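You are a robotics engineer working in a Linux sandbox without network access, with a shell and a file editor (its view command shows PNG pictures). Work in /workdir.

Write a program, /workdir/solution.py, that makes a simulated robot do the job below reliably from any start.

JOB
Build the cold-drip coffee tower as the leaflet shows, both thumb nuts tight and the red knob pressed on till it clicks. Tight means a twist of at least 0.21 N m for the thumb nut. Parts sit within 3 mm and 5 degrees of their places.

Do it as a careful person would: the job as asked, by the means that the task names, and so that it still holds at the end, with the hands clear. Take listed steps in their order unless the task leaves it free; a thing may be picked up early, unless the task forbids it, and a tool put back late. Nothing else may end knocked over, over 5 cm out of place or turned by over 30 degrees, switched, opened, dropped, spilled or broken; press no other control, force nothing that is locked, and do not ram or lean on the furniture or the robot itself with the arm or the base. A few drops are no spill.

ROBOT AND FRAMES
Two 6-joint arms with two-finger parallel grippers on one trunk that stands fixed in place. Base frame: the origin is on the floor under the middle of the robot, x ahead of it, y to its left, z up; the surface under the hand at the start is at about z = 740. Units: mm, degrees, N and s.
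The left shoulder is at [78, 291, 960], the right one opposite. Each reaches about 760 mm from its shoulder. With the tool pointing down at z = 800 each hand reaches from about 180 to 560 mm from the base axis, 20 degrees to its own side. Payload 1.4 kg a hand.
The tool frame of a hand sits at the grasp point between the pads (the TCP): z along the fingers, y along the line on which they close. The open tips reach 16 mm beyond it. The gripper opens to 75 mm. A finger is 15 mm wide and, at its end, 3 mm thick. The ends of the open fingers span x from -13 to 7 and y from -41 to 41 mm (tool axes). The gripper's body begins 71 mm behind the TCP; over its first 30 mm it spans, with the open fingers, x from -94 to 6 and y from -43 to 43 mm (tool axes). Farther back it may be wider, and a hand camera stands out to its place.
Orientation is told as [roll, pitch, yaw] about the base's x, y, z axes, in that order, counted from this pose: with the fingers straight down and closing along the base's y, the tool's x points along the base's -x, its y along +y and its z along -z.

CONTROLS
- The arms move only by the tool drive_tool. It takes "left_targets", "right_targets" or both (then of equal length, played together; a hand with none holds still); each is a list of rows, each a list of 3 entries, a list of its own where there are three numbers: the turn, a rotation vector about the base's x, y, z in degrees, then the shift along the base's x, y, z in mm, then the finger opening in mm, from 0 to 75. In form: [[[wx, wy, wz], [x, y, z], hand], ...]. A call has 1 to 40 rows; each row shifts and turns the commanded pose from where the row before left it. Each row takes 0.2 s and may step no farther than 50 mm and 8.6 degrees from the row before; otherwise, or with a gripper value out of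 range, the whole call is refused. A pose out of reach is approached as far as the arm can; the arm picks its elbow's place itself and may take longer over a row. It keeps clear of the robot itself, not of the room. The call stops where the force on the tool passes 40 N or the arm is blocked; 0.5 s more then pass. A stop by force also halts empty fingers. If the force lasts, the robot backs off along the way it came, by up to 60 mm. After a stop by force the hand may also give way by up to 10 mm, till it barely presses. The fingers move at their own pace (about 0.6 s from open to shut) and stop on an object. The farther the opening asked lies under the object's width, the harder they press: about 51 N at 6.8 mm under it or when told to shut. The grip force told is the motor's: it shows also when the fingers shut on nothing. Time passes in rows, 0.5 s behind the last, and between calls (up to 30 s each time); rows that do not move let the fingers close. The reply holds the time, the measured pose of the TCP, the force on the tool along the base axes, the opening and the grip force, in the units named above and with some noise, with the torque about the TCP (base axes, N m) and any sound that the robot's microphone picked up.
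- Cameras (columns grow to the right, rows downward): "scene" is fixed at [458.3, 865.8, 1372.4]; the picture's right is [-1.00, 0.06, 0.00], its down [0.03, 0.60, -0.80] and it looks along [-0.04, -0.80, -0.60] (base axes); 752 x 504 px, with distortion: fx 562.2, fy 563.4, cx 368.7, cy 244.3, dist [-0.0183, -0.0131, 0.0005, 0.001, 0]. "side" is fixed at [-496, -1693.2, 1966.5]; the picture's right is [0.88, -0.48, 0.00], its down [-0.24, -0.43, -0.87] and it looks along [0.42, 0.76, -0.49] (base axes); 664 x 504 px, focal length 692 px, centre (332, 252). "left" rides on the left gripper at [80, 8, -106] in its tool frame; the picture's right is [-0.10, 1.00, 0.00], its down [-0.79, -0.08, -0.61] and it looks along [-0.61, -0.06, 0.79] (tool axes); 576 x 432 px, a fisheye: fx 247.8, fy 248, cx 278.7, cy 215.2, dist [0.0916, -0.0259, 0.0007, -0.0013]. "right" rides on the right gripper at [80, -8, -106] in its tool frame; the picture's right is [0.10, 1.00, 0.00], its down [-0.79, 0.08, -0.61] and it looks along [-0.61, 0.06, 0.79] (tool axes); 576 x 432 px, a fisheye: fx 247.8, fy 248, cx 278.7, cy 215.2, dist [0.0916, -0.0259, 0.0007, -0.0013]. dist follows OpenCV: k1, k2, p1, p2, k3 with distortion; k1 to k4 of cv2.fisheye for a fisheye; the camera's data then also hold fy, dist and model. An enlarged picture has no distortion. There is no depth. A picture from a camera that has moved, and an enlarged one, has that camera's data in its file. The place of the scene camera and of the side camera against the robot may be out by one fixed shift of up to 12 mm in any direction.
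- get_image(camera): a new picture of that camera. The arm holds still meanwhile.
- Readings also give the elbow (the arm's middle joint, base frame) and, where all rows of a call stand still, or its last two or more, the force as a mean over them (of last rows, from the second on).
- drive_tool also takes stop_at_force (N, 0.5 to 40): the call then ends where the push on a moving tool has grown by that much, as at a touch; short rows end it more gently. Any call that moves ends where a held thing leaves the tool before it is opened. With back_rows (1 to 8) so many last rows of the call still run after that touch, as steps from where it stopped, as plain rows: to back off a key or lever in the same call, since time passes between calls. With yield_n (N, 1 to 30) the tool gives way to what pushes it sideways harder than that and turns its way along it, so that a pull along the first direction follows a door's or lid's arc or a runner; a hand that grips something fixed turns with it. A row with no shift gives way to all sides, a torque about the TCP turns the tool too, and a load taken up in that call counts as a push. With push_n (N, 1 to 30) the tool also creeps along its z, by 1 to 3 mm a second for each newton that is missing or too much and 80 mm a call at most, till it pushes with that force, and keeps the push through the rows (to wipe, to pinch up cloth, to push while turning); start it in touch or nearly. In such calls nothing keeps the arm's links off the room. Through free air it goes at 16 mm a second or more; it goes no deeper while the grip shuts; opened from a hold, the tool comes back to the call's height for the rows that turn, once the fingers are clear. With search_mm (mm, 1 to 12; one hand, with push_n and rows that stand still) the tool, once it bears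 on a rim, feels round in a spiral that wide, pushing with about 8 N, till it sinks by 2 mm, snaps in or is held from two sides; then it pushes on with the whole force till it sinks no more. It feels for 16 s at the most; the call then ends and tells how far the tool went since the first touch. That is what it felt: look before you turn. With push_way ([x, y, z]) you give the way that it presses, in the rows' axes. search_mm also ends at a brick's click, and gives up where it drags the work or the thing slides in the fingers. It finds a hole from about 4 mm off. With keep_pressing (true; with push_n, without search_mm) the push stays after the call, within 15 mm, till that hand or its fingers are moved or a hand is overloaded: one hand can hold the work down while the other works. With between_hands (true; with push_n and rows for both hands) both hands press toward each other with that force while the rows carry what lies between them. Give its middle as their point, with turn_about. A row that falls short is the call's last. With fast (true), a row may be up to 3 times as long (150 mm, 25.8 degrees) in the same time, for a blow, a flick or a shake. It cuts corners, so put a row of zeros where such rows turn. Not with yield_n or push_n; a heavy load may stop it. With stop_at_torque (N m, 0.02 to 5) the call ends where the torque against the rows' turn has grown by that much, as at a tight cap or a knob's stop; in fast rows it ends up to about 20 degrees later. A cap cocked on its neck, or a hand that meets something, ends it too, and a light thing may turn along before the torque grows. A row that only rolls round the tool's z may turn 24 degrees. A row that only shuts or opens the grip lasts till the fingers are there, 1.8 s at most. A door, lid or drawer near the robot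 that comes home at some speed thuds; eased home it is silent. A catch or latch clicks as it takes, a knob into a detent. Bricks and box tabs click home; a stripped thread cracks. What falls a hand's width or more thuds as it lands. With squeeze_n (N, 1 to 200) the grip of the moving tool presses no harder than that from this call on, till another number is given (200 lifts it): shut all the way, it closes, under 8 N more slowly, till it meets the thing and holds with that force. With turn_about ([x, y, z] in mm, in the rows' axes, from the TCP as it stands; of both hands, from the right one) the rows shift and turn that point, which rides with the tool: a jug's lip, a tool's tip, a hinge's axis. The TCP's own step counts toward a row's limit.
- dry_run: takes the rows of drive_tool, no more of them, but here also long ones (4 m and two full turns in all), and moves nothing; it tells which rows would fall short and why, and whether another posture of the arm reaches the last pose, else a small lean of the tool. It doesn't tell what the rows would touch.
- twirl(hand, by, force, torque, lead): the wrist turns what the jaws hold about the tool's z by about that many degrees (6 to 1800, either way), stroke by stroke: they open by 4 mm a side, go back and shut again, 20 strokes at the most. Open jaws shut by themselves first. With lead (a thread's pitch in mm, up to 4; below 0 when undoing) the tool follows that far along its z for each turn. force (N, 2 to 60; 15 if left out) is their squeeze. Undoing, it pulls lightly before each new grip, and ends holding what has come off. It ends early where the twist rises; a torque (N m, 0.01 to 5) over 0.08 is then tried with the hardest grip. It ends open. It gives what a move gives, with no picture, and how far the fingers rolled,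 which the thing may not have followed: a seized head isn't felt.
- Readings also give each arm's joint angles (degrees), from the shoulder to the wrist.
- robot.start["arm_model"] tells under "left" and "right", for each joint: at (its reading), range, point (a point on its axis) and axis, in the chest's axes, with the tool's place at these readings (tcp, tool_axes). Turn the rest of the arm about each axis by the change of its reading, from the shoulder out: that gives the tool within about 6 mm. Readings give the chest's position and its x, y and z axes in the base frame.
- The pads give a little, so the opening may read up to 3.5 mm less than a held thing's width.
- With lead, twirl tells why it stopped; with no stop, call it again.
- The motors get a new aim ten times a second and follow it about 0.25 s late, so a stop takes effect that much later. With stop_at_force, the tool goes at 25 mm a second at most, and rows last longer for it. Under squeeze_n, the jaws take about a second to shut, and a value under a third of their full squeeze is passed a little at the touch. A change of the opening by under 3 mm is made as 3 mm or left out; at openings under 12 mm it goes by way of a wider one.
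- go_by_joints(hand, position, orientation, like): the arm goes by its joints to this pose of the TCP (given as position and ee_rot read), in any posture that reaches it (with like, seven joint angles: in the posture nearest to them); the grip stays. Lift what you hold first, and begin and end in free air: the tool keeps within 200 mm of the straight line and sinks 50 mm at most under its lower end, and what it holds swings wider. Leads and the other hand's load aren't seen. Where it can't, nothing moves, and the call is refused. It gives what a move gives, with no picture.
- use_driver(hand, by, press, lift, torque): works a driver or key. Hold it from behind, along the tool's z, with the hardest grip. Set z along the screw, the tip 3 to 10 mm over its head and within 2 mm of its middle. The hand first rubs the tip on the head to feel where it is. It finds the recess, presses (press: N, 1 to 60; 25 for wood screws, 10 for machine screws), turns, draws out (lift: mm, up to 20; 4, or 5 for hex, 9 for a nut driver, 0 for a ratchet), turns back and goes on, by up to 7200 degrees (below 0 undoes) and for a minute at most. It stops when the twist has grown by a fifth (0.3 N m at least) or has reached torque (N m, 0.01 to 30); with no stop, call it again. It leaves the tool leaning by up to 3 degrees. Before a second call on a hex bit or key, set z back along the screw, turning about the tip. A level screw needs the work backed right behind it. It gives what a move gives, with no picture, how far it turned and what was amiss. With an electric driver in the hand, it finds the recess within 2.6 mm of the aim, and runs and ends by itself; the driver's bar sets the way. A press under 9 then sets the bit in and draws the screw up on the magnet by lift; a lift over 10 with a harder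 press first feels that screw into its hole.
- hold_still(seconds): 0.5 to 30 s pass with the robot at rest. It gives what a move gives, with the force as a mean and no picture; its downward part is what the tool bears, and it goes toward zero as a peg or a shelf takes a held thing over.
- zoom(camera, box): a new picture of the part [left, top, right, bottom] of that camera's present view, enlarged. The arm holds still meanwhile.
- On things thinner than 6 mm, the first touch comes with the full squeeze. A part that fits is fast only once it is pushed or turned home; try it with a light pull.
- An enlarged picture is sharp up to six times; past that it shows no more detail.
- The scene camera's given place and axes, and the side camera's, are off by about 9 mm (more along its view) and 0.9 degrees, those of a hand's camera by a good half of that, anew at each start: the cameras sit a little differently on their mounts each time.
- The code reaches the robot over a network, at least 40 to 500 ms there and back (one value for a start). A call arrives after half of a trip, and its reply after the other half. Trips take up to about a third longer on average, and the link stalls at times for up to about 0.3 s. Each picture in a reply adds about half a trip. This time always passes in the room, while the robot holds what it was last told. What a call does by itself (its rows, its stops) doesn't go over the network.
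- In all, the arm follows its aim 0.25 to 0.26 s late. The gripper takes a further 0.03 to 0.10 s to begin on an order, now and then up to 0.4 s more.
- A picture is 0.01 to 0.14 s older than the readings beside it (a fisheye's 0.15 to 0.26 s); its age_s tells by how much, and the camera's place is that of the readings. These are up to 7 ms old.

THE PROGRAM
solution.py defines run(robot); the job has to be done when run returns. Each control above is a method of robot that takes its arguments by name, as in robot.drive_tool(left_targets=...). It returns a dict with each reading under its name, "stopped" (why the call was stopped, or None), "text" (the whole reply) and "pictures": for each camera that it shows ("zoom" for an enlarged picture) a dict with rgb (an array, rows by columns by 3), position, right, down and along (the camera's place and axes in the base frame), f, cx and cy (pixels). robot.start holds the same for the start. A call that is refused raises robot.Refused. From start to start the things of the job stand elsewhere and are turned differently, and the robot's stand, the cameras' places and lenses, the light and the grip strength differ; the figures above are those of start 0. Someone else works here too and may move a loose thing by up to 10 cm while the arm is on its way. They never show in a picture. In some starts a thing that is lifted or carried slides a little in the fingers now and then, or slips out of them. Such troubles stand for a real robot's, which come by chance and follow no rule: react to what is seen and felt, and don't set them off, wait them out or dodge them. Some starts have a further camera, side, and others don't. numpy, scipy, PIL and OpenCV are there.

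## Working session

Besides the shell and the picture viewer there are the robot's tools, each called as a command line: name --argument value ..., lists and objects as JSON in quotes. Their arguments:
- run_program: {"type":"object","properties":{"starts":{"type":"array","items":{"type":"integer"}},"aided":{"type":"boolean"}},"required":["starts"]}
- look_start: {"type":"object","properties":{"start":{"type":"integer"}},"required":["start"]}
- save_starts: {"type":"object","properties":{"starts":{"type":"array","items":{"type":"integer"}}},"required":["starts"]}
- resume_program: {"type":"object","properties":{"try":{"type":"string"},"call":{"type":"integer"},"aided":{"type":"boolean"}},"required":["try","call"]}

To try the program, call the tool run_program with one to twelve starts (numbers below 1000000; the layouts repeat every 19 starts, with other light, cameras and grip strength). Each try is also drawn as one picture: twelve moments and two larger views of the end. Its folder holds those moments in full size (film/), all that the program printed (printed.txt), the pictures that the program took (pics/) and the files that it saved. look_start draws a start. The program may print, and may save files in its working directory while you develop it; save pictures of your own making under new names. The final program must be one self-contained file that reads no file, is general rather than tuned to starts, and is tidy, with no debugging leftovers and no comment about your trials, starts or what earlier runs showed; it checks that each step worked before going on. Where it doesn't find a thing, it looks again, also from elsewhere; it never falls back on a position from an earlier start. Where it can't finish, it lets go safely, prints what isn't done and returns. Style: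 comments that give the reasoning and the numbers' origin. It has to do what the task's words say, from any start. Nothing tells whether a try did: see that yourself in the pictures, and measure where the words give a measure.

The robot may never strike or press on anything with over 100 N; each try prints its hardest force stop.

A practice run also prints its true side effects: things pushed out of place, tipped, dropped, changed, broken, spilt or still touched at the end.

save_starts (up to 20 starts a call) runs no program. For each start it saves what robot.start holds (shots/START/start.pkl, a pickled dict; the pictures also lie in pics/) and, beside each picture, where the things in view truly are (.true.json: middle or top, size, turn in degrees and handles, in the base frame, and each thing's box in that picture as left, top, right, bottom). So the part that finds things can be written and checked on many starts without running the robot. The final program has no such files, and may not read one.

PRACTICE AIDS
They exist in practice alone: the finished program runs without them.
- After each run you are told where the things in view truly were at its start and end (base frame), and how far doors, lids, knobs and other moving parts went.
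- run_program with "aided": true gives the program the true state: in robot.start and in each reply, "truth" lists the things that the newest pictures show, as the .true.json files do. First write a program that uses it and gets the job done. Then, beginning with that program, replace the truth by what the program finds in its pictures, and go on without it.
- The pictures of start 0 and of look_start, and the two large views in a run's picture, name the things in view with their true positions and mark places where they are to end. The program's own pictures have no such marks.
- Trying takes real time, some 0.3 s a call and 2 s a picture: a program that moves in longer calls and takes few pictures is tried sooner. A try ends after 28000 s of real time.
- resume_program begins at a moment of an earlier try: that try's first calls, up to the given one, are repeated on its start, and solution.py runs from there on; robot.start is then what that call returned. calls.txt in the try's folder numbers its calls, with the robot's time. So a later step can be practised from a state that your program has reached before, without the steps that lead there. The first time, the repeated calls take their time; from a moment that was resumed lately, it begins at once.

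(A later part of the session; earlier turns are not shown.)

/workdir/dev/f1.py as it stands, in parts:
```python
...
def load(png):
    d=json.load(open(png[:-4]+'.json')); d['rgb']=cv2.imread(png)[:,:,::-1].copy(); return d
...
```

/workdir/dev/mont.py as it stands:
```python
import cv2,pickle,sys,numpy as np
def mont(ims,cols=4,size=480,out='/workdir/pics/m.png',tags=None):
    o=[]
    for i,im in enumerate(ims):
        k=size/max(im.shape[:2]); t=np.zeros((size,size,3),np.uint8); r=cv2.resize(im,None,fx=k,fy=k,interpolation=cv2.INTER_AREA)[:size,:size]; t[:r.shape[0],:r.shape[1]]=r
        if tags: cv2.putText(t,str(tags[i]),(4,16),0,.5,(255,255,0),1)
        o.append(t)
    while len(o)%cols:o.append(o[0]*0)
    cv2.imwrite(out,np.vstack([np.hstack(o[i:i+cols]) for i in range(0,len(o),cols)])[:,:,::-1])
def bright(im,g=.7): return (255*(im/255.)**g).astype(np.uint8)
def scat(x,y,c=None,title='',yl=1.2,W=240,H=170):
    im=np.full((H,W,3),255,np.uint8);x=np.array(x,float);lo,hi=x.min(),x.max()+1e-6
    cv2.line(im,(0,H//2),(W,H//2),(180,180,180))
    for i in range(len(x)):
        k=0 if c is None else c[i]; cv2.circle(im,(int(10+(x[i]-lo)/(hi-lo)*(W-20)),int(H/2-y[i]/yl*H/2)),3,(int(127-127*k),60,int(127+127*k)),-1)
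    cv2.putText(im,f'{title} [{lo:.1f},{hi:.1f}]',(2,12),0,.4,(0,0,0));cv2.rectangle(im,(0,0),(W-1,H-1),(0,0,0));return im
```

```bash
cd /workdir; cat dev/src/75_hands.py dev/src/80_tower.py
```

```text
# ---------------------------------------------------------------------------
# Getting about, and looking
# ---------------------------------------------------------------------------

def park(arm):
    """Take the arm high up on its own side."""
    for x, y, z in ((290, 400, 1040), (260, 450, 1050), (380, 420, 1060), (300, 300, 1100)):
        place = np.array([x, arm.sign * y, z])
        T = pose(place, attitude(arm.bearing(place), 30))
        if gap(arm.pose(), T)[0] < 30 or (Room(arm).rate([T]) > 15 and arm.cell.travel(arm, T)):
            return


def bring(arm, T, *later):
    """Take the arm to T. The other arm makes way for that, and for the later poses."""
    other = arm.cell.other(arm)
    if min(ball_gap(arm.balls(each), other.balls()) for each in (T, *later)) < 15:
        park(other)
    if not arm.cell.travel(arm, T):
        park(other)
        if not arm.cell.travel(arm, T):
            raise Trouble(f"the {arm.side} arm finds no way")


def watch(arm, points, busy=(), distances=(210, 280), dips=(12, 28, 45)):
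    """Take the arm to where its camera has a clear view of the points. Returns whether it got there.

    The other hand will pass through the busy poses. Its own camera tells little along its line
    of sight, so this one should look across that line.
    """
    cell, target = arm.cell, points.mean(axis=0)
    worker, room = cell.other(arm), Room(arm)
    room.balls = np.vstack([room.balls] + [worker.balls(T) for T in busy])
    sight = unit((target - worker.camera.pose()[:3, 3])[:2])
    poses = [arm.vantage(target, arm.bearing(target) + turn, dip, distance)
             for turn in range(-60, 61, 15) for dip in dips for distance in distances]
    here, options = arm.pose(), []
    for T in [here, *poses]:
        camera = T @ arm.camera.relative()
        eye, angles = camera[:3, 3], arm.solve(T)
        # The fingers fill the view from 30 degrees off the tool's z on.
        local = (target - eye) @ T[:3, :3]
        if arm.leeway(angles) > 6 and -0.5 < local[0] / local[2] < 0.1 and abs(local[1]) < 0.4 * local[2]:
            across = np.sqrt(1 - (sight @ unit((target - eye)[:2])) ** 2) if busy else 0
            score = 5 * across - np.linalg.norm(target - eye) / 70 - abs(angles[4]) / 60 + 0.7 * (T is here)
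            options.append((score + 10 * (1 - cell.hidden(points, eye, arm, fingers=False).mean()), T))
    options = (T for _, T in sorted(options, key=lambda option: -option[0]) if room.clearance(T) > 14)
    return any(T is here or cell.travel(arm, T) for T in itertools.islice(options, 3))


def confirm(arm, body, doubt=3):
    """Measure afresh a thing that rests on the table or the rack. Returns False if it is not about there."""
    cell = arm.cell
    view = cell.closeup(arm, body.bounds(15))
    for shift in (doubt, 10):
        (body.parent or body).doubt(shift, shift / 2)
        if cell.measure(view, body, least=0.6):
            return True
    return False


def seek(cell, body):
    """Look for a thing round its last known place, from several sides, and then all over the top."""
    spots = [(x, y) for x in (480, 290, 650) for y in (-100, 100, -300, 300, -490, 490)]
    if body.rest is not None:
        last = body.pose()[:2, 3]
        spots = [last] * 2 + sorted(spots, key=lambda spot: np.linalg.norm(spot - last))
    body.rest = None
    for count, (x, y) in enumerate(spots):
        search = Search([body.kind], x - 150, x + 150, y - 150, y + 150)
        allowed, points = cell.on_top(search.grid), ring(130, TABLE + 20) + (x, y, 0)
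        arm = cell.arms[int(y < 0)]
        if allowed.mean() > 0.1 and watch(arm, points, distances=(330, 400), dips=(65, 75) if count % 2 else (45, 55)):
            view = cell.closeup(arm, points)
            search.add(view)
            if identify(cell, body, search, [view], allowed) and cell.measure(view, body):
                log('found', body.name, body.pose()[:3, 3])
                return
            body.rest = None
    raise Trouble(f"the {body.kind} is not to be found")


# ---------------------------------------------------------------------------
# Taking and setting down
# ---------------------------------------------------------------------------

SQUEEZE = 40    # N; ample for parts of 100 g at most
GUARD = 14      # N; a careful move ends at this push, which is just over the joints' friction


def holding(arm):
    """Whether the jaws stand at the held part's width; the pads give by up to 3.5 mm."""
    return -5 < arm.width - arm.grip.width < 2.5


def take(arm, body, grip, heading):
    """Grip a standing part and lift it clear."""
    cell, planned, lift = arm.cell, body.pose(), lift_of(body, grip)

    def facing():
        return heading + (grip.turn is not None) * wrapped(yaw_of(body.pose()) - yaw_of(planned), 180)

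    def over(height):
        return raised(grip.tool(body.pose(), facing()), height)

    bring(arm, over(lift), over(0))
    arm.jaws(gaping(grip))
    if not confirm(arm, body):
        seek(cell, body)
    if gap(planned, body.pose())[0] > 15:
        raise Trouble(f"the {body.kind} has been moved")
    arm.settle(over(lift), within=3)
    arm.trust()
    if arm.go(over(8), stop_at_force=GUARD)["stopped"] or not confirm(arm, body, 1):
        arm.go(over(lift))
        raise Trouble(f"the fingers did not get round the {body.kind}")
    arm.settle(over(8))
    for _ in range(3):
        miss = over(0)[:3, 3] - arm.pose()[:3, 3]
        log('take miss', miss)
        if np.linalg.norm(miss) < 1.2:
            break
        arm.nudge(miss)
    slip = twist_between(arm.pose(), over(0))
    arm.grip = grip
    arm.jaws(0, squeeze_n=SQUEEZE)
    log('closed', arm.width, slip)
    if not holding(arm):
        arm.jaws(gaping(grip))
        arm.go(over(lift))
        raise Trouble(f"the fingers did not close well on the {body.kind}")
    # The jaws centre the part and square it. A round one counts as turned to the hand's heading.
    part = body.pose() if body.shape.slab else pose(body.pose()[:3, 3], rot((0, 0, heading)))
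    in_hand = nudged(np.eye(4), slip * (1, 0, 1, 0, 1, 0)) @ inverse(over(0)) @ part
    arm.held = body
    body.put(arm, in_hand, [0.25, 0.25, 0.25, 0.4, 0.4, 0.4])
    body.doubt_grip(1, 1.5)
    arm.trust()
    arm.go(raised(arm.pose(), lift), step=10)
    check_hold(arm)


def check_hold(arm):
    """Raise Trouble if the held part has left the fingers; it is then thought to lie below them."""
    if not holding(arm):
        body, arm.held = arm.held, None
        body.put(None, upright(*body.pose()[:2, 3]), ON_TABLE * 10)
        raise Trouble(f"the {body.kind} slipped out of the fingers")


def release(arm, parent, rest, sigma, rise):
    """Open by a little, leave the part at this rest, and lift the hand off the way it came down."""
    body, arm.held = arm.held, None
    arm.jaws(min(OPEN, arm.grip.width + (4 if body.kind == "carafe" else 7)))      # the rods leave little room
    body.put(parent, rest, sigma)
    arm.trust()
    arm.go(raised(arm.pose(), rise), step=10, rest=0)


def set_down(arm, goal, heading):
    """Stand the held part on the table."""
    body, lift = arm.held, lift_of(arm.held, arm.grip)
    part = goal if body.shape.slab else pose(goal[:3, 3], rot((0, 0, heading)))
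    if body.shape.slab:
        part = min((part @ upright(0, 0, turn, 0) for turn in (0, 180)),
                   key=lambda T: gap(T @ inverse(body.relative()), arm.grip.tool(goal, heading))[1])

    def over(height):
        return raised(part, height) @ inverse(body.relative())

    bring(arm, over(lift), over(0))
    check_hold(arm)
    body.doubt_grip(2, 3)
    arm.cell.measure(arm.cell.closeup(arm, body.bounds(10)), body)
    arm.settle(over(lift), within=3)
    arm.trust()
    arm.go(over(8), step=12)
    arm.settle(over(8))
    arm.nudge((0, 0, -11), stop_at_force=6)
    log('set down at', body.pose()[:3, 3], lean_of(body.pose()))
    T = body.pose()
    release(arm, None, upright(*T[:2, 3], yaw_of(T)), ON_TABLE * 2, lift)
    if not confirm(arm, body):
        seek(arm.cell, body)


def relocate(cell, body, avoid=(), finish=None):
    """Move a part to a free spot."""
    plan, goal = fetch_plan(Planner(cell, body), avoid, finish)
    if plan is None:
        raise Trouble(f"the {body.kind} cannot be moved from where it is")
    log('relocate', body.name, body.pose()[:2, 3], goal[:2, 3], yaw_of(goal), plan.score, plan.arm.side, plan[2:])
    take(plan.arm, body, plan.grip, plan.take)
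    set_down(plan.arm, goal, plan.give)


# ---------------------------------------------------------------------------
# Bringing the base to its site
# ---------------------------------------------------------------------------

def at_site(cell):
    T = cell.bodies["base"].pose()
    return (np.abs(T[:2, 3] - cell.site[:2, 3]) < 12).all() and abs(wrapped(yaw_of(T) - yaw_of(cell.site), 180)) < 6


def move_base(cell):
    """Clear the base's way, take it by both rods and skim it over the top, so that it cannot fall."""
    base = cell.bodies["base"]
    while (found := base_way(cell))[1]:
        way, parts = found
        relocate(cell, max(parts, key=lambda body: body.shape.height), way)
    holds = rod_holds(cell, found[0])
    if holds is None:
        raise Trouble("the base is out of reach")

    def both(poses, **options):
        for arm in cell.arms:
            arm.trust()
        return cell.drive({arm: [arm.chain.tool(arm.solve(T)) for T in poses(arm)] for arm in cell.arms}, **options)

    def behind(T):
        """30 mm back from the rod, level."""
        return shifted(T, -30 * unit(T[:3, 2] * (1, 1, 0)))

    planned = base.pose()
    for arm in cell.arms:
        arm.opening = 34
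        bring(arm, behind(holds[arm][0]))
    for arm in cell.arms:
        if not confirm(arm, base):
            seek(cell, base)
    if gap(planned, base.pose())[0] > 15:
        raise Trouble("the base has been moved")
    change = base.pose() @ inverse(planned)
    for _ in range(2):
        both(lambda arm: between(arm.pose(), change @ holds[arm][0], 10, 6))
    for arm in cell.arms:
        cell.measure(cell.closeup(arm, carry(arm.pose(), ring(40, 0))), base)
    change = base.pose() @ inverse(planned)
    for arm in cell.arms:
        arm.settle(change @ holds[arm][0])
        arm.opening = 0
    cell.drive({arm: [arm.aim] for arm in cell.arms}, rest=6, squeeze_n=20)
    log('rods', [arm.width for arm in cell.arms])
    if all(3 < arm.width < 11 for arm in cell.arms):
        # The load pulls each hand down by 4 mm, so 8 mm up just takes the weight off the top.
        count = len(found[0])
        paths = {arm: [shifted(T, (change @ poses[0] - poses[0])[:3, 3] * (1 - i / (count - 1)))
                       for i, T in enumerate(poses)] for arm, poses in holds.items()}
        both(lambda arm: [raised(T, 8) for T in paths[arm][:1] + paths[arm]] + [raised(paths[arm][-1], z)
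                                                                                 for z in (8, 5, 2, 0)])
        rods = [carry(arm.pose(), PADS)[:2] for arm in cell.arms]
        x, y = rods[0] - rods[1]
        log('moved', rods, [arm.width for arm in cell.arms])
        base.put(None, upright(*np.mean(rods, axis=0), np.degrees(np.arctan2(y, x))), ON_TABLE * (4, 4, 1, 1, 1, 3))
    for arm in cell.arms:
        arm.opening = 34
    cell.drive({arm: [arm.aim] for arm in cell.arms})
    both(lambda arm: between(arm.pose(), behind(arm.pose()), 10, 6))
    for arm in cell.arms:
        if not confirm(arm, base, 1):
            seek(cell, base)
# ---------------------------------------------------------------------------
# Putting parts on the tower. The fits leave half a millimetre and the chamfers
# catch one more, so each entry is steered by both hands' cameras.
# ---------------------------------------------------------------------------

def place_of(cell, name):
    step = STEPS[name]
    return cell.bodies["base"].pose() @ pose((step.x, 0, step.foot))


def measure_tower(cell, view):
    """Fit the tower as one piece; if that fails, allow that it has been shoved."""
    base = cell.bodies["base"]
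    parts = [body for body in cell.tower() if body is not base]
    for shift in (0, 4):
        base.doubt(shift, shift / 2)
        if cell.measure(view, base, riders=parts):
            return True
    return False


class Fitting:
    """The held part on its way down through its gates."""

    def __init__(self, arm, heading):
        self.arm, self.cell, self.body, self.heading = arm, arm.cell, arm.held, heading
        self.step, self.base = STEPS[self.body.name], arm.cell.bodies["base"]
        self.support = self.cell.bodies[self.step.gates[0][0]]

    def axis(self, height):
        """The point, at this height over the table, on the axis of what the part is to go on or in."""
        foot = STEPS[self.support.name].foot if self.support is not self.base else 0
        return carry(self.support.pose(), (self.step.x, 0, height - foot))

    def tool(self, height):
        """The tool pose that holds the part upright with its foot there."""
        yaw = self.heading
        if self.body.shape.slab:
            yaw += wrapped(yaw_of(self.base.pose()) - yaw, 180)
            yaw += 180 * (self.body.relative()[0, 0] > 0)
        return pose(self.axis(height), rot((0, 0, yaw))) @ inverse(self.body.relative())

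    def foot(self):
        return self.body.pose()[:3, 3]

    def height(self):
        return self.foot()[2] - TABLE

    def frame(self, gate):
        """Points round the gate and round the part over it."""
        radius, top = self.body.shape.radius + 8, min(self.body.shape.height + 10, 70)
        return np.vstack([ring(radius, z) for z in (-25, 5, top)]) + self.axis(gate)

    def inspect(self, gate):
        """Measure the part against the tower with both cameras."""
        check_hold(self.arm)
        seen = False
        for arm in (self.cell.other(self.arm), self.arm):
            view = self.cell.closeup(arm, np.vstack([self.frame(gate), self.body.bounds(5)]))
            if measure_tower(self.cell, view):
                if self.support is not self.base:
                    self.cell.measure(view, self.support, most=4)
                if not self.cell.measure(view, self.body, least=0.55):
                    self.body.doubt_grip(3, 5)
                    if not self.cell.measure(view, self.body, least=0.55):
                        continue
                seen = True
        log('inspect', self.foot() - self.axis(gate), 'lean', round(lean_of(self.body.pose()), 1), 'yaw', wrapped(yaw_of(self.body.pose()) - yaw_of(self.base.pose()), 180).round(1))
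        if not seen:
            raise Trouble(f"the {self.body.kind} is not as it should be in the fingers")

    def centre(self, gate, over):
        """Bring the foot over the gate. Each small move ends a little off by chance, so it may take a few."""
        for _ in range(5):
            miss = self.axis(gate) - self.foot() + (0, 0, over)
            if np.linalg.norm(miss * (1, 1, 0.3)) < 0.5:
                return
            self.arm.nudge(miss * 0.8, self.foot())
            log('centre', self.foot() - self.axis(gate))

    def enter(self, gate):
        """Take the foot through a gate."""
        arm = self.arm
        for _ in range(4):
            arm.settle(self.tool(gate + 4), within=1, tries=2)
            self.inspect(gate)
            if gap(arm.pose(), self.tool(gate + 4))[1] > 1.3:
                arm.settle(self.tool(gate + 4), within=1, tries=2)
                self.inspect(gate)
            self.centre(gate, 2.5)
            for _ in range(3):
                sink = min(4.5, gate - self.step.foot + 1)
                reply = arm.nudge(self.axis(gate - sink) - self.foot(), self.foot(), stop_at_force=GUARD)
                log('down', self.foot() - self.axis(gate), reply[arm.side + '_contact_force'])
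                self.body.doubt_grip(0.3, 0.5)
                self.inspect(gate)
                if self.height() < gate - min(2.2, sink - 2):
                    return
            arm.nudge((0, 0, 10))
        raise Trouble(f"the {self.body.kind} does not go in")

    def lower(self, height):
        """Go on down what guides the part, to this height."""
        for _ in range(4):
            self.arm.trust()
            reply = self.arm.go(self.tool(height), step=5, stop_at_force=GUARD)
            log('lowered', self.foot() - self.axis(height), reply[self.arm.side + '_contact_force'])
            check_hold(self.arm)
            if self.height() < height + 2.5:
                return
        raise Trouble(f"the {self.body.kind} sticks on its way down")

    def approach(self):
        """Bring the part over its first gate."""
        gate = self.step.gates[0][1]
        bring(self.arm, self.tool(gate + 16), self.tool(self.step.foot))
        self.body.doubt_grip(1.5, 2)
        self.base.doubt(0.5, 0.3)
        self.post(gate)
        self.inspect(gate)

    def post(self, gate):
        busy = [self.tool(height) for height in np.linspace(self.step.foot, gate + 40, 4)]
        log('observer', watch(self.cell.other(self.arm), self.frame(gate), busy))  # dev

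    def pass_gates(self):
        self.approach()
        for count, (name, gate) in enumerate(self.step.gates):
            if count:
                self.lower(gate + 6)
                self.support = self.cell.bodies[name]
                self.post(gate)
            self.enter(gate)

    def seat(self):
        """Lower the part till it rests."""
        self.lower(self.step.foot + 2)
        for _ in range(3):
            reply = self.arm.nudge((0, 0, self.step.foot - 2 - self.height()), self.foot(), stop_at_force=6)
            log('seated', self.foot() - self.axis(self.step.foot), reply[self.arm.side + '_contact_force'])
            if self.height() < self.step.foot + 0.7:
                break

    def let_go(self):
        lean = 1.2 if self.body.kind == "valve" else 0.3       # the valve rod stands loose in a short bore
        rest = inverse(self.support.pose()) @ pose(self.axis(self.step.foot), self.support.pose()[:3, :3])
        rise = max(self.step.gates[0][1] + 12 - self.step.foot, lift_of(self.body, self.arm.grip))
        self.base.doubt(0.5, 0.3)
        release(self.arm, self.support, rest, [0.3, 0.3, 0.3, lean, lean, 0.3], rise)


def mount_plan(cell, name):
    """The plan for this step, or None; and a function that plans it from any other start.

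    Of two equal parts, the one that is easier to take gets the step's name.
    """
    step, options = STEPS[name], []
    goal, rise = place_of(cell, name), step.gates[0][1] + 12 - step.foot
    for body in cell.things():
        if body.kind == cell.bodies[name].kind and body not in cell.tower():
            planner = Planner(cell, body)
            plan = planner.best(body.pose(), goal, rise)
            options.append((plan.score if plan else -gap(body.pose(), goal)[0], plan, planner))
    _, plan, planner = max(options, key=lambda option: option[0])
    cell.rename(planner.body, name)
    return plan, lambda start: planner.best(start, goal, rise)


def mount(cell, name):
    """Bring a part within reach if need be, and put it in its place."""
    for _ in range(3):
        plan, finish = mount_plan(cell, name)
        body = cell.bodies[name]
        if plan:
            break
        relocate(cell, body, finish=finish)
    else:
        raise Trouble(f"no arm can take the {body.kind} to its place")
    log('plan', body.name, round(plan.score, 1), plan.arm.side, plan[2:])
    take(plan.arm, body, plan.grip, plan.take)
    fitting = Fitting(plan.arm, plan.give)
    fitting.pass_gates()
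    checkpoint(cell, 'gates', fitting)  # dev
    fitting.seat()
    fitting.let_go()
```

```bash
cd /workdir; cat dev/hooks.py dev/sol_steps.py dev/build.py dev/ed.py dev/lg.sh dev/sv.py dev/c0.py
```

```text
"""dev-only instrumentation"""
import lib, pickle, os, time, json, builtins
from lib import *
np.set_printoptions(precision=2,suppress=True,linewidth=200)
G=dict(n=0,calls=0,t=0,truth=None,views=[],save=True,t0=time.time(),raw=False)
class Wrap:
    def __init__(s,robot): s._r=robot; s.start=robot.start; s.Refused=robot.Refused; G['truth']=robot.start.get('truth')
    def __getattr__(s,k):
        f=getattr(s._r,k)
        def g(**kw):
            r=f(**kw); G['calls']+=1; G['t']=r.get('t',G['t']); G['last']=r
            if r.get('truth'): G['truth']=r['truth']
            if r.get('stopped'): log('STOPPED',k,r['stopped'])
            for key in r:
                if 'sound' in key or 'hear' in key:
                    if r[key]: log('SOUND',key,r[key])
            if 'short' in r.get('text','') and k=='drive_tool': log('SHORT',r['text'][-300:])
            return r
        return g
def log(*a):
    with open("log.txt","a") as f: builtins.print(f"[{G['calls']} t{G['t']:.0f} r{time.time()-G['t0']:.0f}]",*a,file=f)
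lib.log=log; lib.G=G
_vi=View.__init__
def vi(s,camera,picture,reads):
    _vi(s,camera,picture,reads); flush(); s.picture=picture; G['n']+=1; s.n=G['n']; s.marks=[]; s.notes=[]; G['view']=s; s.call=G['calls']
View.__init__=vi
def flush():
    v=G.pop('view',None)
    if v is None or not G['save']: return
    os.makedirs('v',exist_ok=True)
    im=(255*(v.picture['rgb']/255.)**.7).astype(np.uint8)
    for px,col in v.marks:
        for u,c in zip(px,col):
            if np.abs(u).max()<3000: cv2.circle(im,(int(u[0]*8),int(u[1]*8)),6,c,-1,cv2.LINE_AA,3)
    if v.camera.parent: im=im[::-1,::-1].copy()
    for i,t in enumerate([f'{v.n} c{v.call} {v.camera.parent.side}']+v.notes): cv2.putText(im,t,(4,16+16*i),0,.5,(255,255,0),1,cv2.LINE_AA)
    cv2.imwrite(f'v/{v.n:03d}.jpg',im[:,:,::-1],[1,88])
    if G['raw'] and hasattr(v,'snap'): pickle.dump(dict(picture=v.picture,**v.snap),open(f'v/{v.n:03d}.pkl','wb'))
def snap(v,cell):
    v.snap=dict(camera=v.camera.parent.side,pose=v.camera.pose(),mount=v.camera.relative(),rest=v.camera.rest,truth=G['truth'],
            bodies={n:b.pose() for n,b in cell.bodies.items() if b.rest is not None},arms={a.side:(a.pose(),a.read,a.width) for a in cell.arms},tag=G.get('tag'))
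_fit=View.fit
def fit(s,T,cov,points,ways,*a,**k):
    f=_fit(s,T,cov,points,ways,*a,**k)
    tw=np.linalg.solve(f[0]+np.linalg.inv(cov+1e-6*np.eye(6)),f[1])
    px,n,sl=s.draw(nudged(T,tw),points,ways); off,sure=s.nearest_edges(px,n,1.)
    s.marks.append((px,[(0,255,0) if w>.5 else (255,0,255) for w in sure])); G['tw']=tw; G['np']=len(points); G['rms']=np.sqrt((sure*off**2).sum()/(sure.sum()+1e-6)); G['fit']=f
    return f
View.fit=fit
_m=Cell.measure
def measure(s,view,body,*a,**k):
    G['cell']=s; G['fit']=None
    r=_m(s,view,body,*a,**k)
    f=G['fit']
    if view and G['raw']: snap(view,s)
    if f is not None:
        t=f"{getattr(body,'name','fingers')} {'ok' if r else 'BAD'} q{f[2]:.2f} s{f[3]:.1f} n{G['np']} d{G['tw'][:3].round(1)} {G['tw'][3:].round(1)}"
        view.notes.append(t)
        if G.get('verbose',1): log('  v',view.n,view.camera.parent.side[0].upper(),t)
    return r
Cell.measure=measure
NAMES={'dripper base':'base','long spacer':'long','short spacer':'short','walnut shelf':'shelf','coffee carafe':'carafe','filter cup':'cup','mesh filter':'mesh','shower disc':'disc','seat collar':'collar','water reservoir':'reservoir','valve rod':'valve','reservoir lid':'lid','thumb nut':'nut','red knob':'knob'}
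def truth_bodies(truth):
    out={}
    for t in truth:
        k=NAMES.get(t['name'])
        if k is None: continue
        n=k if k not in('long','short','shelf','nut') else f"{k} {1+sum(x.split()[0]==k for x in out)}"
        out[n]=t
    return out
def put_truth(cell,only=None,sig=1.0):
    for n,t in truth_bodies(G['truth']).items():
        if only and n not in only: continue
        b=cell.bodies[n]; c=t['centre']; z=TABLE+(10 if b.kind in('long','short','valve') else 0)
        b.put(None,upright(c[0],c[1],t['yaw'],z),[sig,sig,.2,.1,.1,sig])
def truth_errors(cell,truth):
    """per body: distance to nearest truth of its kind after a best rigid alignment"""
    P=[];Q=[];N=[]
    for b in cell.things():
        c=[t for t in truth if NAMES.get(t['name'])==b.kind]
        if c:
            p=b.middle(); t=min(c,key=lambda t:np.linalg.norm(p-t['centre'])); P.append(p[:2]);Q.append(t['centre'][:2]);N.append(b.name)
    P,Q=np.array(P),np.array(Q,float); k=np.linalg.norm(P-Q,axis=1)<35
    a,b=P[k]-P[k].mean(0),Q[k]-Q[k].mean(0); th=np.degrees(np.arctan2((a[:,0]*b[:,1]-a[:,1]*b[:,0]).sum(),(a*b).sum()))
    E=np.linalg.norm((P-P[k].mean(0))@rot((0,0,th))[:2,:2].T+Q[k].mean(0)-Q,axis=1)
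    return f'shift{(Q[k]-P[k]).mean(0).round(1)} turn{th:.1f} '+' '.join(f'{n}:{e:.1f}' for n,e in zip(N,E))
def tinfo(kind):
    return [(t['centre'],t['yaw'],t['tilt']) for t in (G['truth'] or []) if NAMES.get(t['name'])==kind]
def checkpoint(cell,tag,extra=None):
    flush(); os.makedirs('cp',exist_ok=True); r=cell.robot; cell.robot=None
    try: pickle.dump((cell,tag,extra,G['calls'],G['n']),open(f"cp/{G['calls']:04d}.pkl",'wb'))
    finally: cell.robot=r
    log('CP',tag)
lib.checkpoint=checkpoint
def resume(robot,path):
    cell,tag,extra,G['calls'],G['n']=pickle.load(open(path,'rb')); cell.robot=robot; G['cell']=cell
    for b in cell.bodies.values(): b.shape=SHAPES[b.kind]
    return cell,tag,extra
def dev_steps(cell,names,tries=1):
    import traceback
    for name in names:
        for i in range(tries):
            checkpoint(cell,name)
            try:
                if name=='base':
                    if not at_site(cell): move_base(cell)
                else: mount(cell,name)
                log('DONE',name,cell.bodies[name].middle(),'truth',tinfo(name.split()[0]),'base',tinfo('base')); break
            except Trouble as e:
                log('TROUBLE',name,e)
                if i==tries-1 or any(a.held for a in cell.arms): checkpoint(cell,'trouble'); return
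import sys; sys.path.insert(0,'/workdir/dev')
from hooks import *
def run(robot):
    robot=Wrap(robot); G['verbose']=0
    cell=Cell(robot); G['cell']=cell
    survey(cell); G['verbose']=1; G['raw']=True
    log('bounds',cell.bounds,'missing',[n for n,b in cell.bodies.items() if b.rest is None])
    dev_steps(cell,['base']+list(STEPS)[:11],tries=2); flush()
"""build.py: dev/lib.py (with log lines);  build.py final: also solution.py without them"""
import glob,sys,re
src=''.join(open(f).read().rstrip()+'\n\n\n' for f in sorted(glob.glob('/workdir/dev/src/*.py'))).rstrip()+'\n'
open('/workdir/dev/lib.py','w').write('log=checkpoint=lambda *a:None; G={}\n'+src)
if len(sys.argv)>1:
    out=[l for l in src.split('\n') if not re.match(r'\s*log\(',l) and not l.endswith('# dev')]
    open('/workdir/solution.py','w').write('\n'.join(out))
def sub(f,a,b):
    import glob
    p=glob.glob(f'/workdir/dev/src/{f}*')[0]; s=open(p).read(); assert s.count(a)==1,(f,s.count(a),a); open(p,'w').write(s.replace(a,b))
def cut(f,a,b,new):
    """replace from marker a up to (not including) marker b (None = end of file)"""
    import glob
    p=glob.glob(f'/workdir/dev/src/{f}*')[0]; s=open(p).read(); assert s.count(a)==1,(f,s.count(a),a); i=s.index(a); j=len(s) if b is None else s.index(b,i+1)
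    open(p,'w').write(s[:i]+new+s[j:])
#!/bin/bash
# lg.sh RUN [grep-pattern]
cat $(ls -d /workdir/runs/*$1 | tail -1)/log.txt | sed -E 's/np\.(float|int)64//g; s/Grip\(tilt=//; s/, pad=[^)]*\), width=[0-9]+, offset=\(0, 0\), turn=None\)//; s/ +/ /g; s/\[ /[/g; s/([0-9]\.[0-9]{2})[0-9]+/\1/g; s/ t[0-9]+ r([0-9]+)\]/ r\1]/' | grep -E "${2:-.}" | cut -c1-${W:-170}
#!/usr/bin/env python3
"""sv.py RUN n1 n2 ... | a-b : montage of overlay views"""
import sys,glob; sys.path.insert(0,'/workdir/dev')
from mont import *
run=glob.glob(f'/workdir/runs/*{sys.argv[1]}')[-1]; ns=[]
for a in sys.argv[2:]:
    ns+=list(range(int(a.split('-')[0]),int(a.split('-')[1])+1)) if '-' in a else [int(a)]
ims=[cv2.imread(f'{run}/v/{n:03d}.jpg') for n in ns]; ims=[i[:,:,::-1] for i in ims if i is not None]
cols=min(len(ims),3 if len(ims)<=6 else 4); mont(ims,cols=cols,size=576 if cols<=3 else 440)
import sys,glob; sys.path.insert(0,'/workdir/dev')
from hooks import *
G['save']=False
def cp(run,n=None):
    fs=sorted(glob.glob(glob.glob(f'/workdir/runs/*{run}')[-1]+'/cp/*.pkl'))
    f=fs[-1] if n is None else [x for x in fs if int(x[-8:-4])<=n][-1]
    return resume(None,f)
def detail(room,T,opening=None):
    arm=room.arm; out={}
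    for b in arm.cell.things():
        r=Room(arm,[x for x in arm.cell.things() if x is not b],alone=True); r.hulls=[]; c=r.clearance(T,opening)
        if c<30: out[b.name]=round(float(c),1)
    r=Room(arm,arm.cell.things()); r.hulls=[]; out['other']=round(float(r.clearance(T,opening)),1)
    for i,h in enumerate(arm.cell.fixtures):
        r=Room(arm,arm.cell.things(),alone=True); r.hulls=[h]; c=r.clearance(T,opening)
        if c<30: out[f'fix{i}']=round(float(c),1)
    return out
```

```bash
cd /workdir; ls start0/pics pics | head -40; python3 dev/sv.py 018_start10 97-108
```

```text
pics:
m.png
m1.png
m2.png

start0/pics:
000_left.json
000_left.png
000_right.json
000_right.png
000_scene.json
000_scene.png
000_side.json
000_side.png
```

View /workdir/pics/m.png

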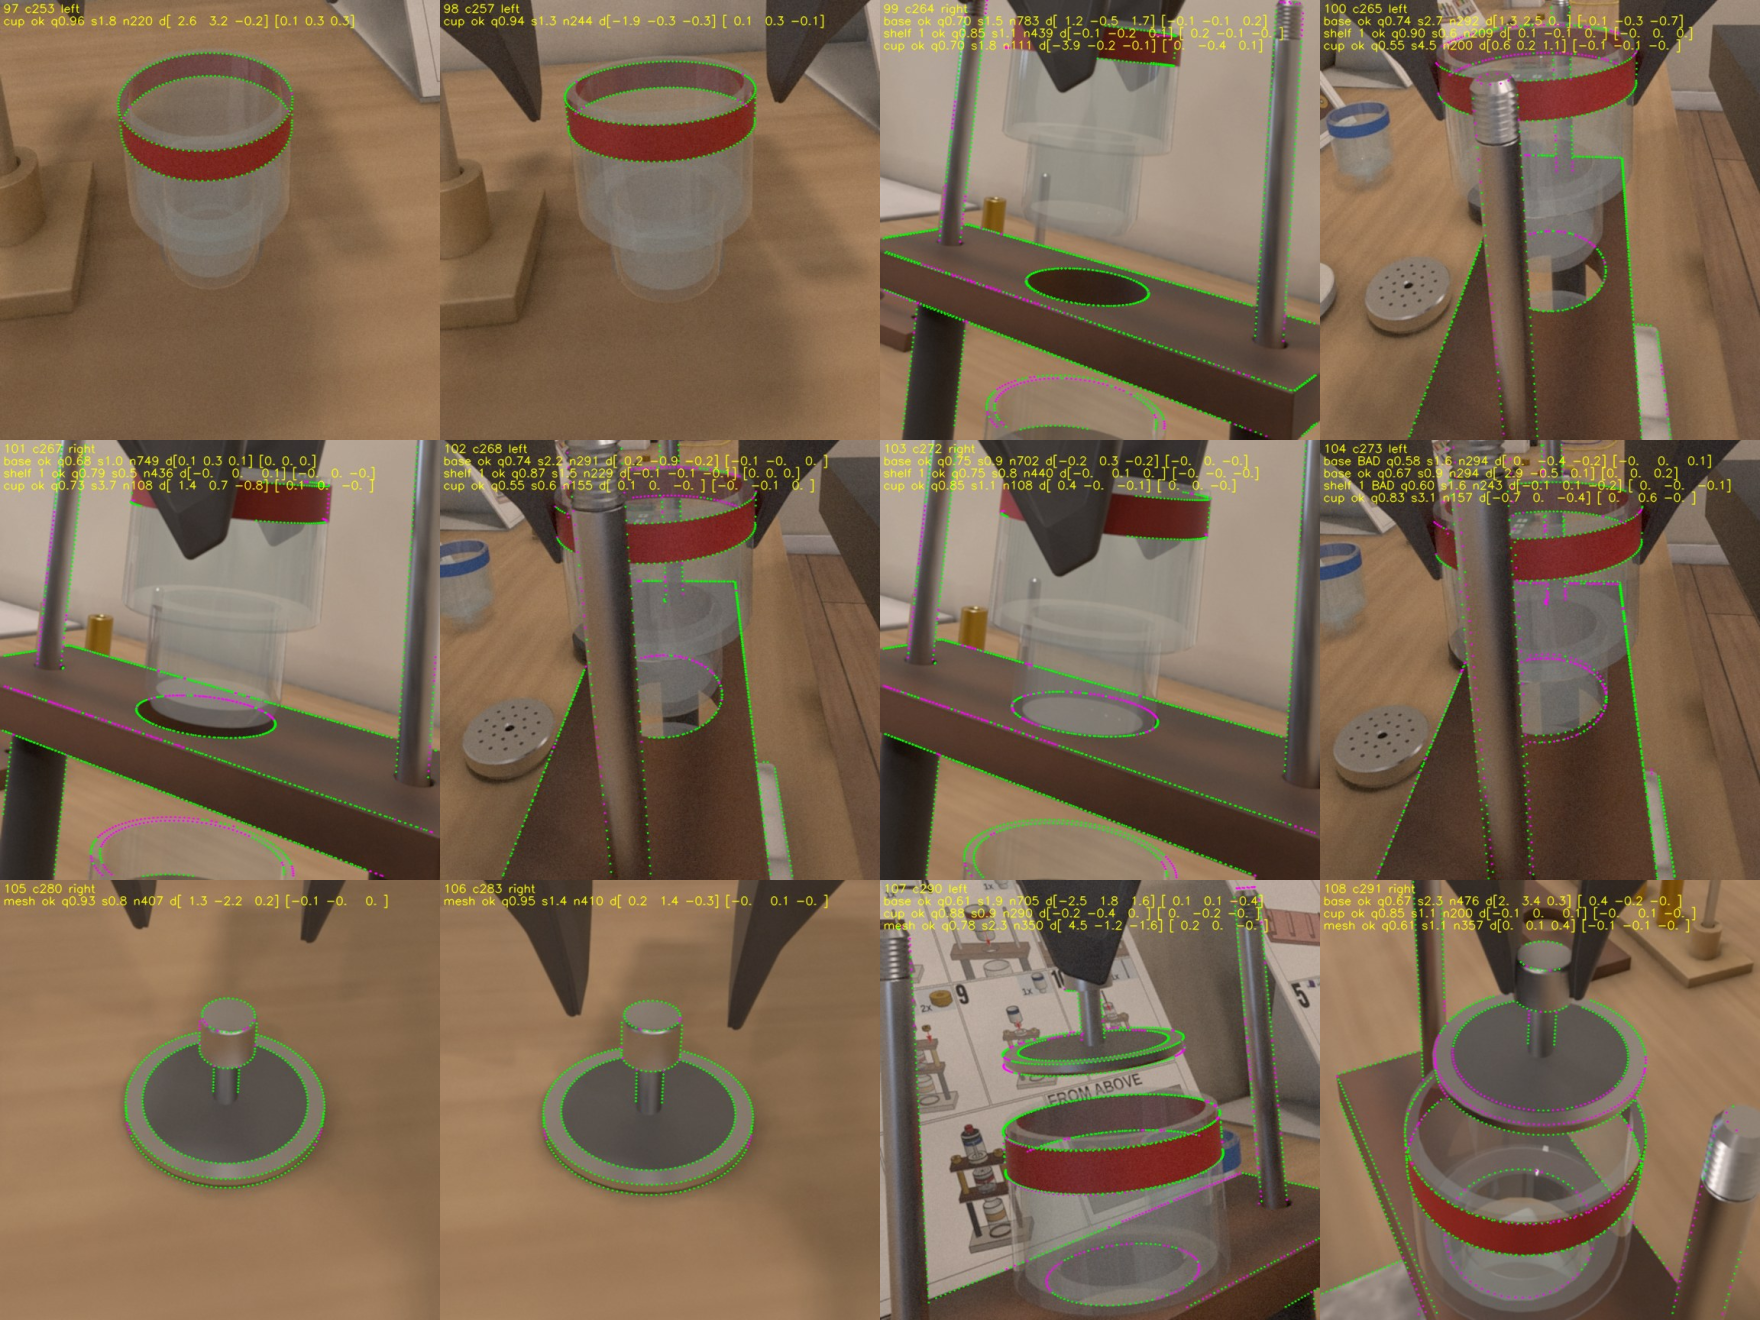

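```bash
cd /workdir; cat dev/dim8.py | head -70; python3 - <<'E'
import sys; sys.path.insert(0,'dev')
import pickle,numpy as np,cv2
from mont import *
ims=[]
for n in (99,101,98):
    d=pickle.load(open(f'runs/018_start10/v/{n:03d}.pkl','rb')); im=d['picture']['rgb'][::-1,::-1].astype(np.float32)
    print(im.shape)
    g=np.log(im+16); g=(g-cv2.GaussianBlur(g,(0,0),12)); g=np.clip(128+cv2.GaussianBlur(g,(0,0),.8)*600,0,255).astype(np.uint8); ims.append(g)
mont(ims,cols=3,size=640)
E
```

```text
"""calibrate circles of a round part from close-ups: calib(list of (picture,T), circles, fixed, occluder)"""
import sys; sys.path.insert(0,'/workdir/dev')
from f1 import *
def calib(items,circles,prior,shape,sig0=5):
    circles=np.array(circles,float); c0=circles.copy(); views=[View(None,d,{}) for d,T in items]; Ts=[T.copy() for d,T in items]; n=len(items); m=len(circles)
    for sigma in np.geomspace(sig0,1,12):
        A=[];B=[];W=[];Q=[[] for _ in circles]
        for i,v in enumerate(views):
            eye=inverse(Ts[i])[:3,3]; v.marks=[]
            for j,(r,z) in enumerate(circles):
                p=ring(r,z,count=90); w=np.cross((0,0,1),ring(1,0,count=90)); k=v.lens.shows(carry(Ts[i],p))&~shape.hides(p,eye,-0.45)
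                if k.sum()<3: continue
                p,w=p[k],w[k]; px,nr,sl=v.draw(Ts[i],p,w); sl=np.einsum("ni,nij->nj",nr,sl); off,sure=v.nearest_edges(px,nr,sigma)
                a=np.zeros((len(p),6*n+2*m)); a[:,6*i:6*i+6]=sl; a[:,6*n+2*j]=(sl[:,:2]*p[:,:2]).sum(1)/r; a[:,6*n+2*j+1]=sl[:,2]
                A.append(a);B.append(off);W.append(sure); Q[j].append(sure.mean()); v.marks.append((px,[(0,255,0) if s>.5 else (255,0,255) for s in sure]))
        A,B,W=np.vstack(A),np.concatenate(B),np.concatenate(W)
        P=np.r_[np.full(6*n,1/10**2),1/np.square(prior).ravel()]; x0=np.r_[np.zeros(6*n),(c0-circles).ravel()]
        x=np.linalg.solve((A.T*W)@A+np.diag(P),(A.T*W)@B+P*x0)
        Ts=[nudged(T,x[6*i:6*i+6]) for i,T in enumerate(Ts)]; circles+=x[6*n:].reshape(-1,2)
    for c,q in zip(circles,Q): print(c,np.round(q,2)[:10])
    return views,circles
if __name__=='__main__':
    items=[]
    for r,xy in (('015_start10',(549,39)),('015_start0',(263,16))):
        d=load(sorted(glob.glob(f'runs/{r}/pics/*zoom.png'))[-1]); v,f=tryfit(d,SHAPES['carafe'],upright(*xy))
        items.append((d,nudged(inverse(camera_pose(d))@upright(*xy),G['tw'])))
    views,c=calib(items,[(28,74),(25,74),(28.2,58),(28.2,40),(28,0),(25,4)],[(.01,.01),(1,.01),(1,2),(1,2),(.01,.01),(1,2)],SHAPES['carafe'],8)
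    mont([drawn(v) for v in views],cols=2,size=640)
(576, 576, 3)
(576, 576, 3)
(576, 576, 3)
```

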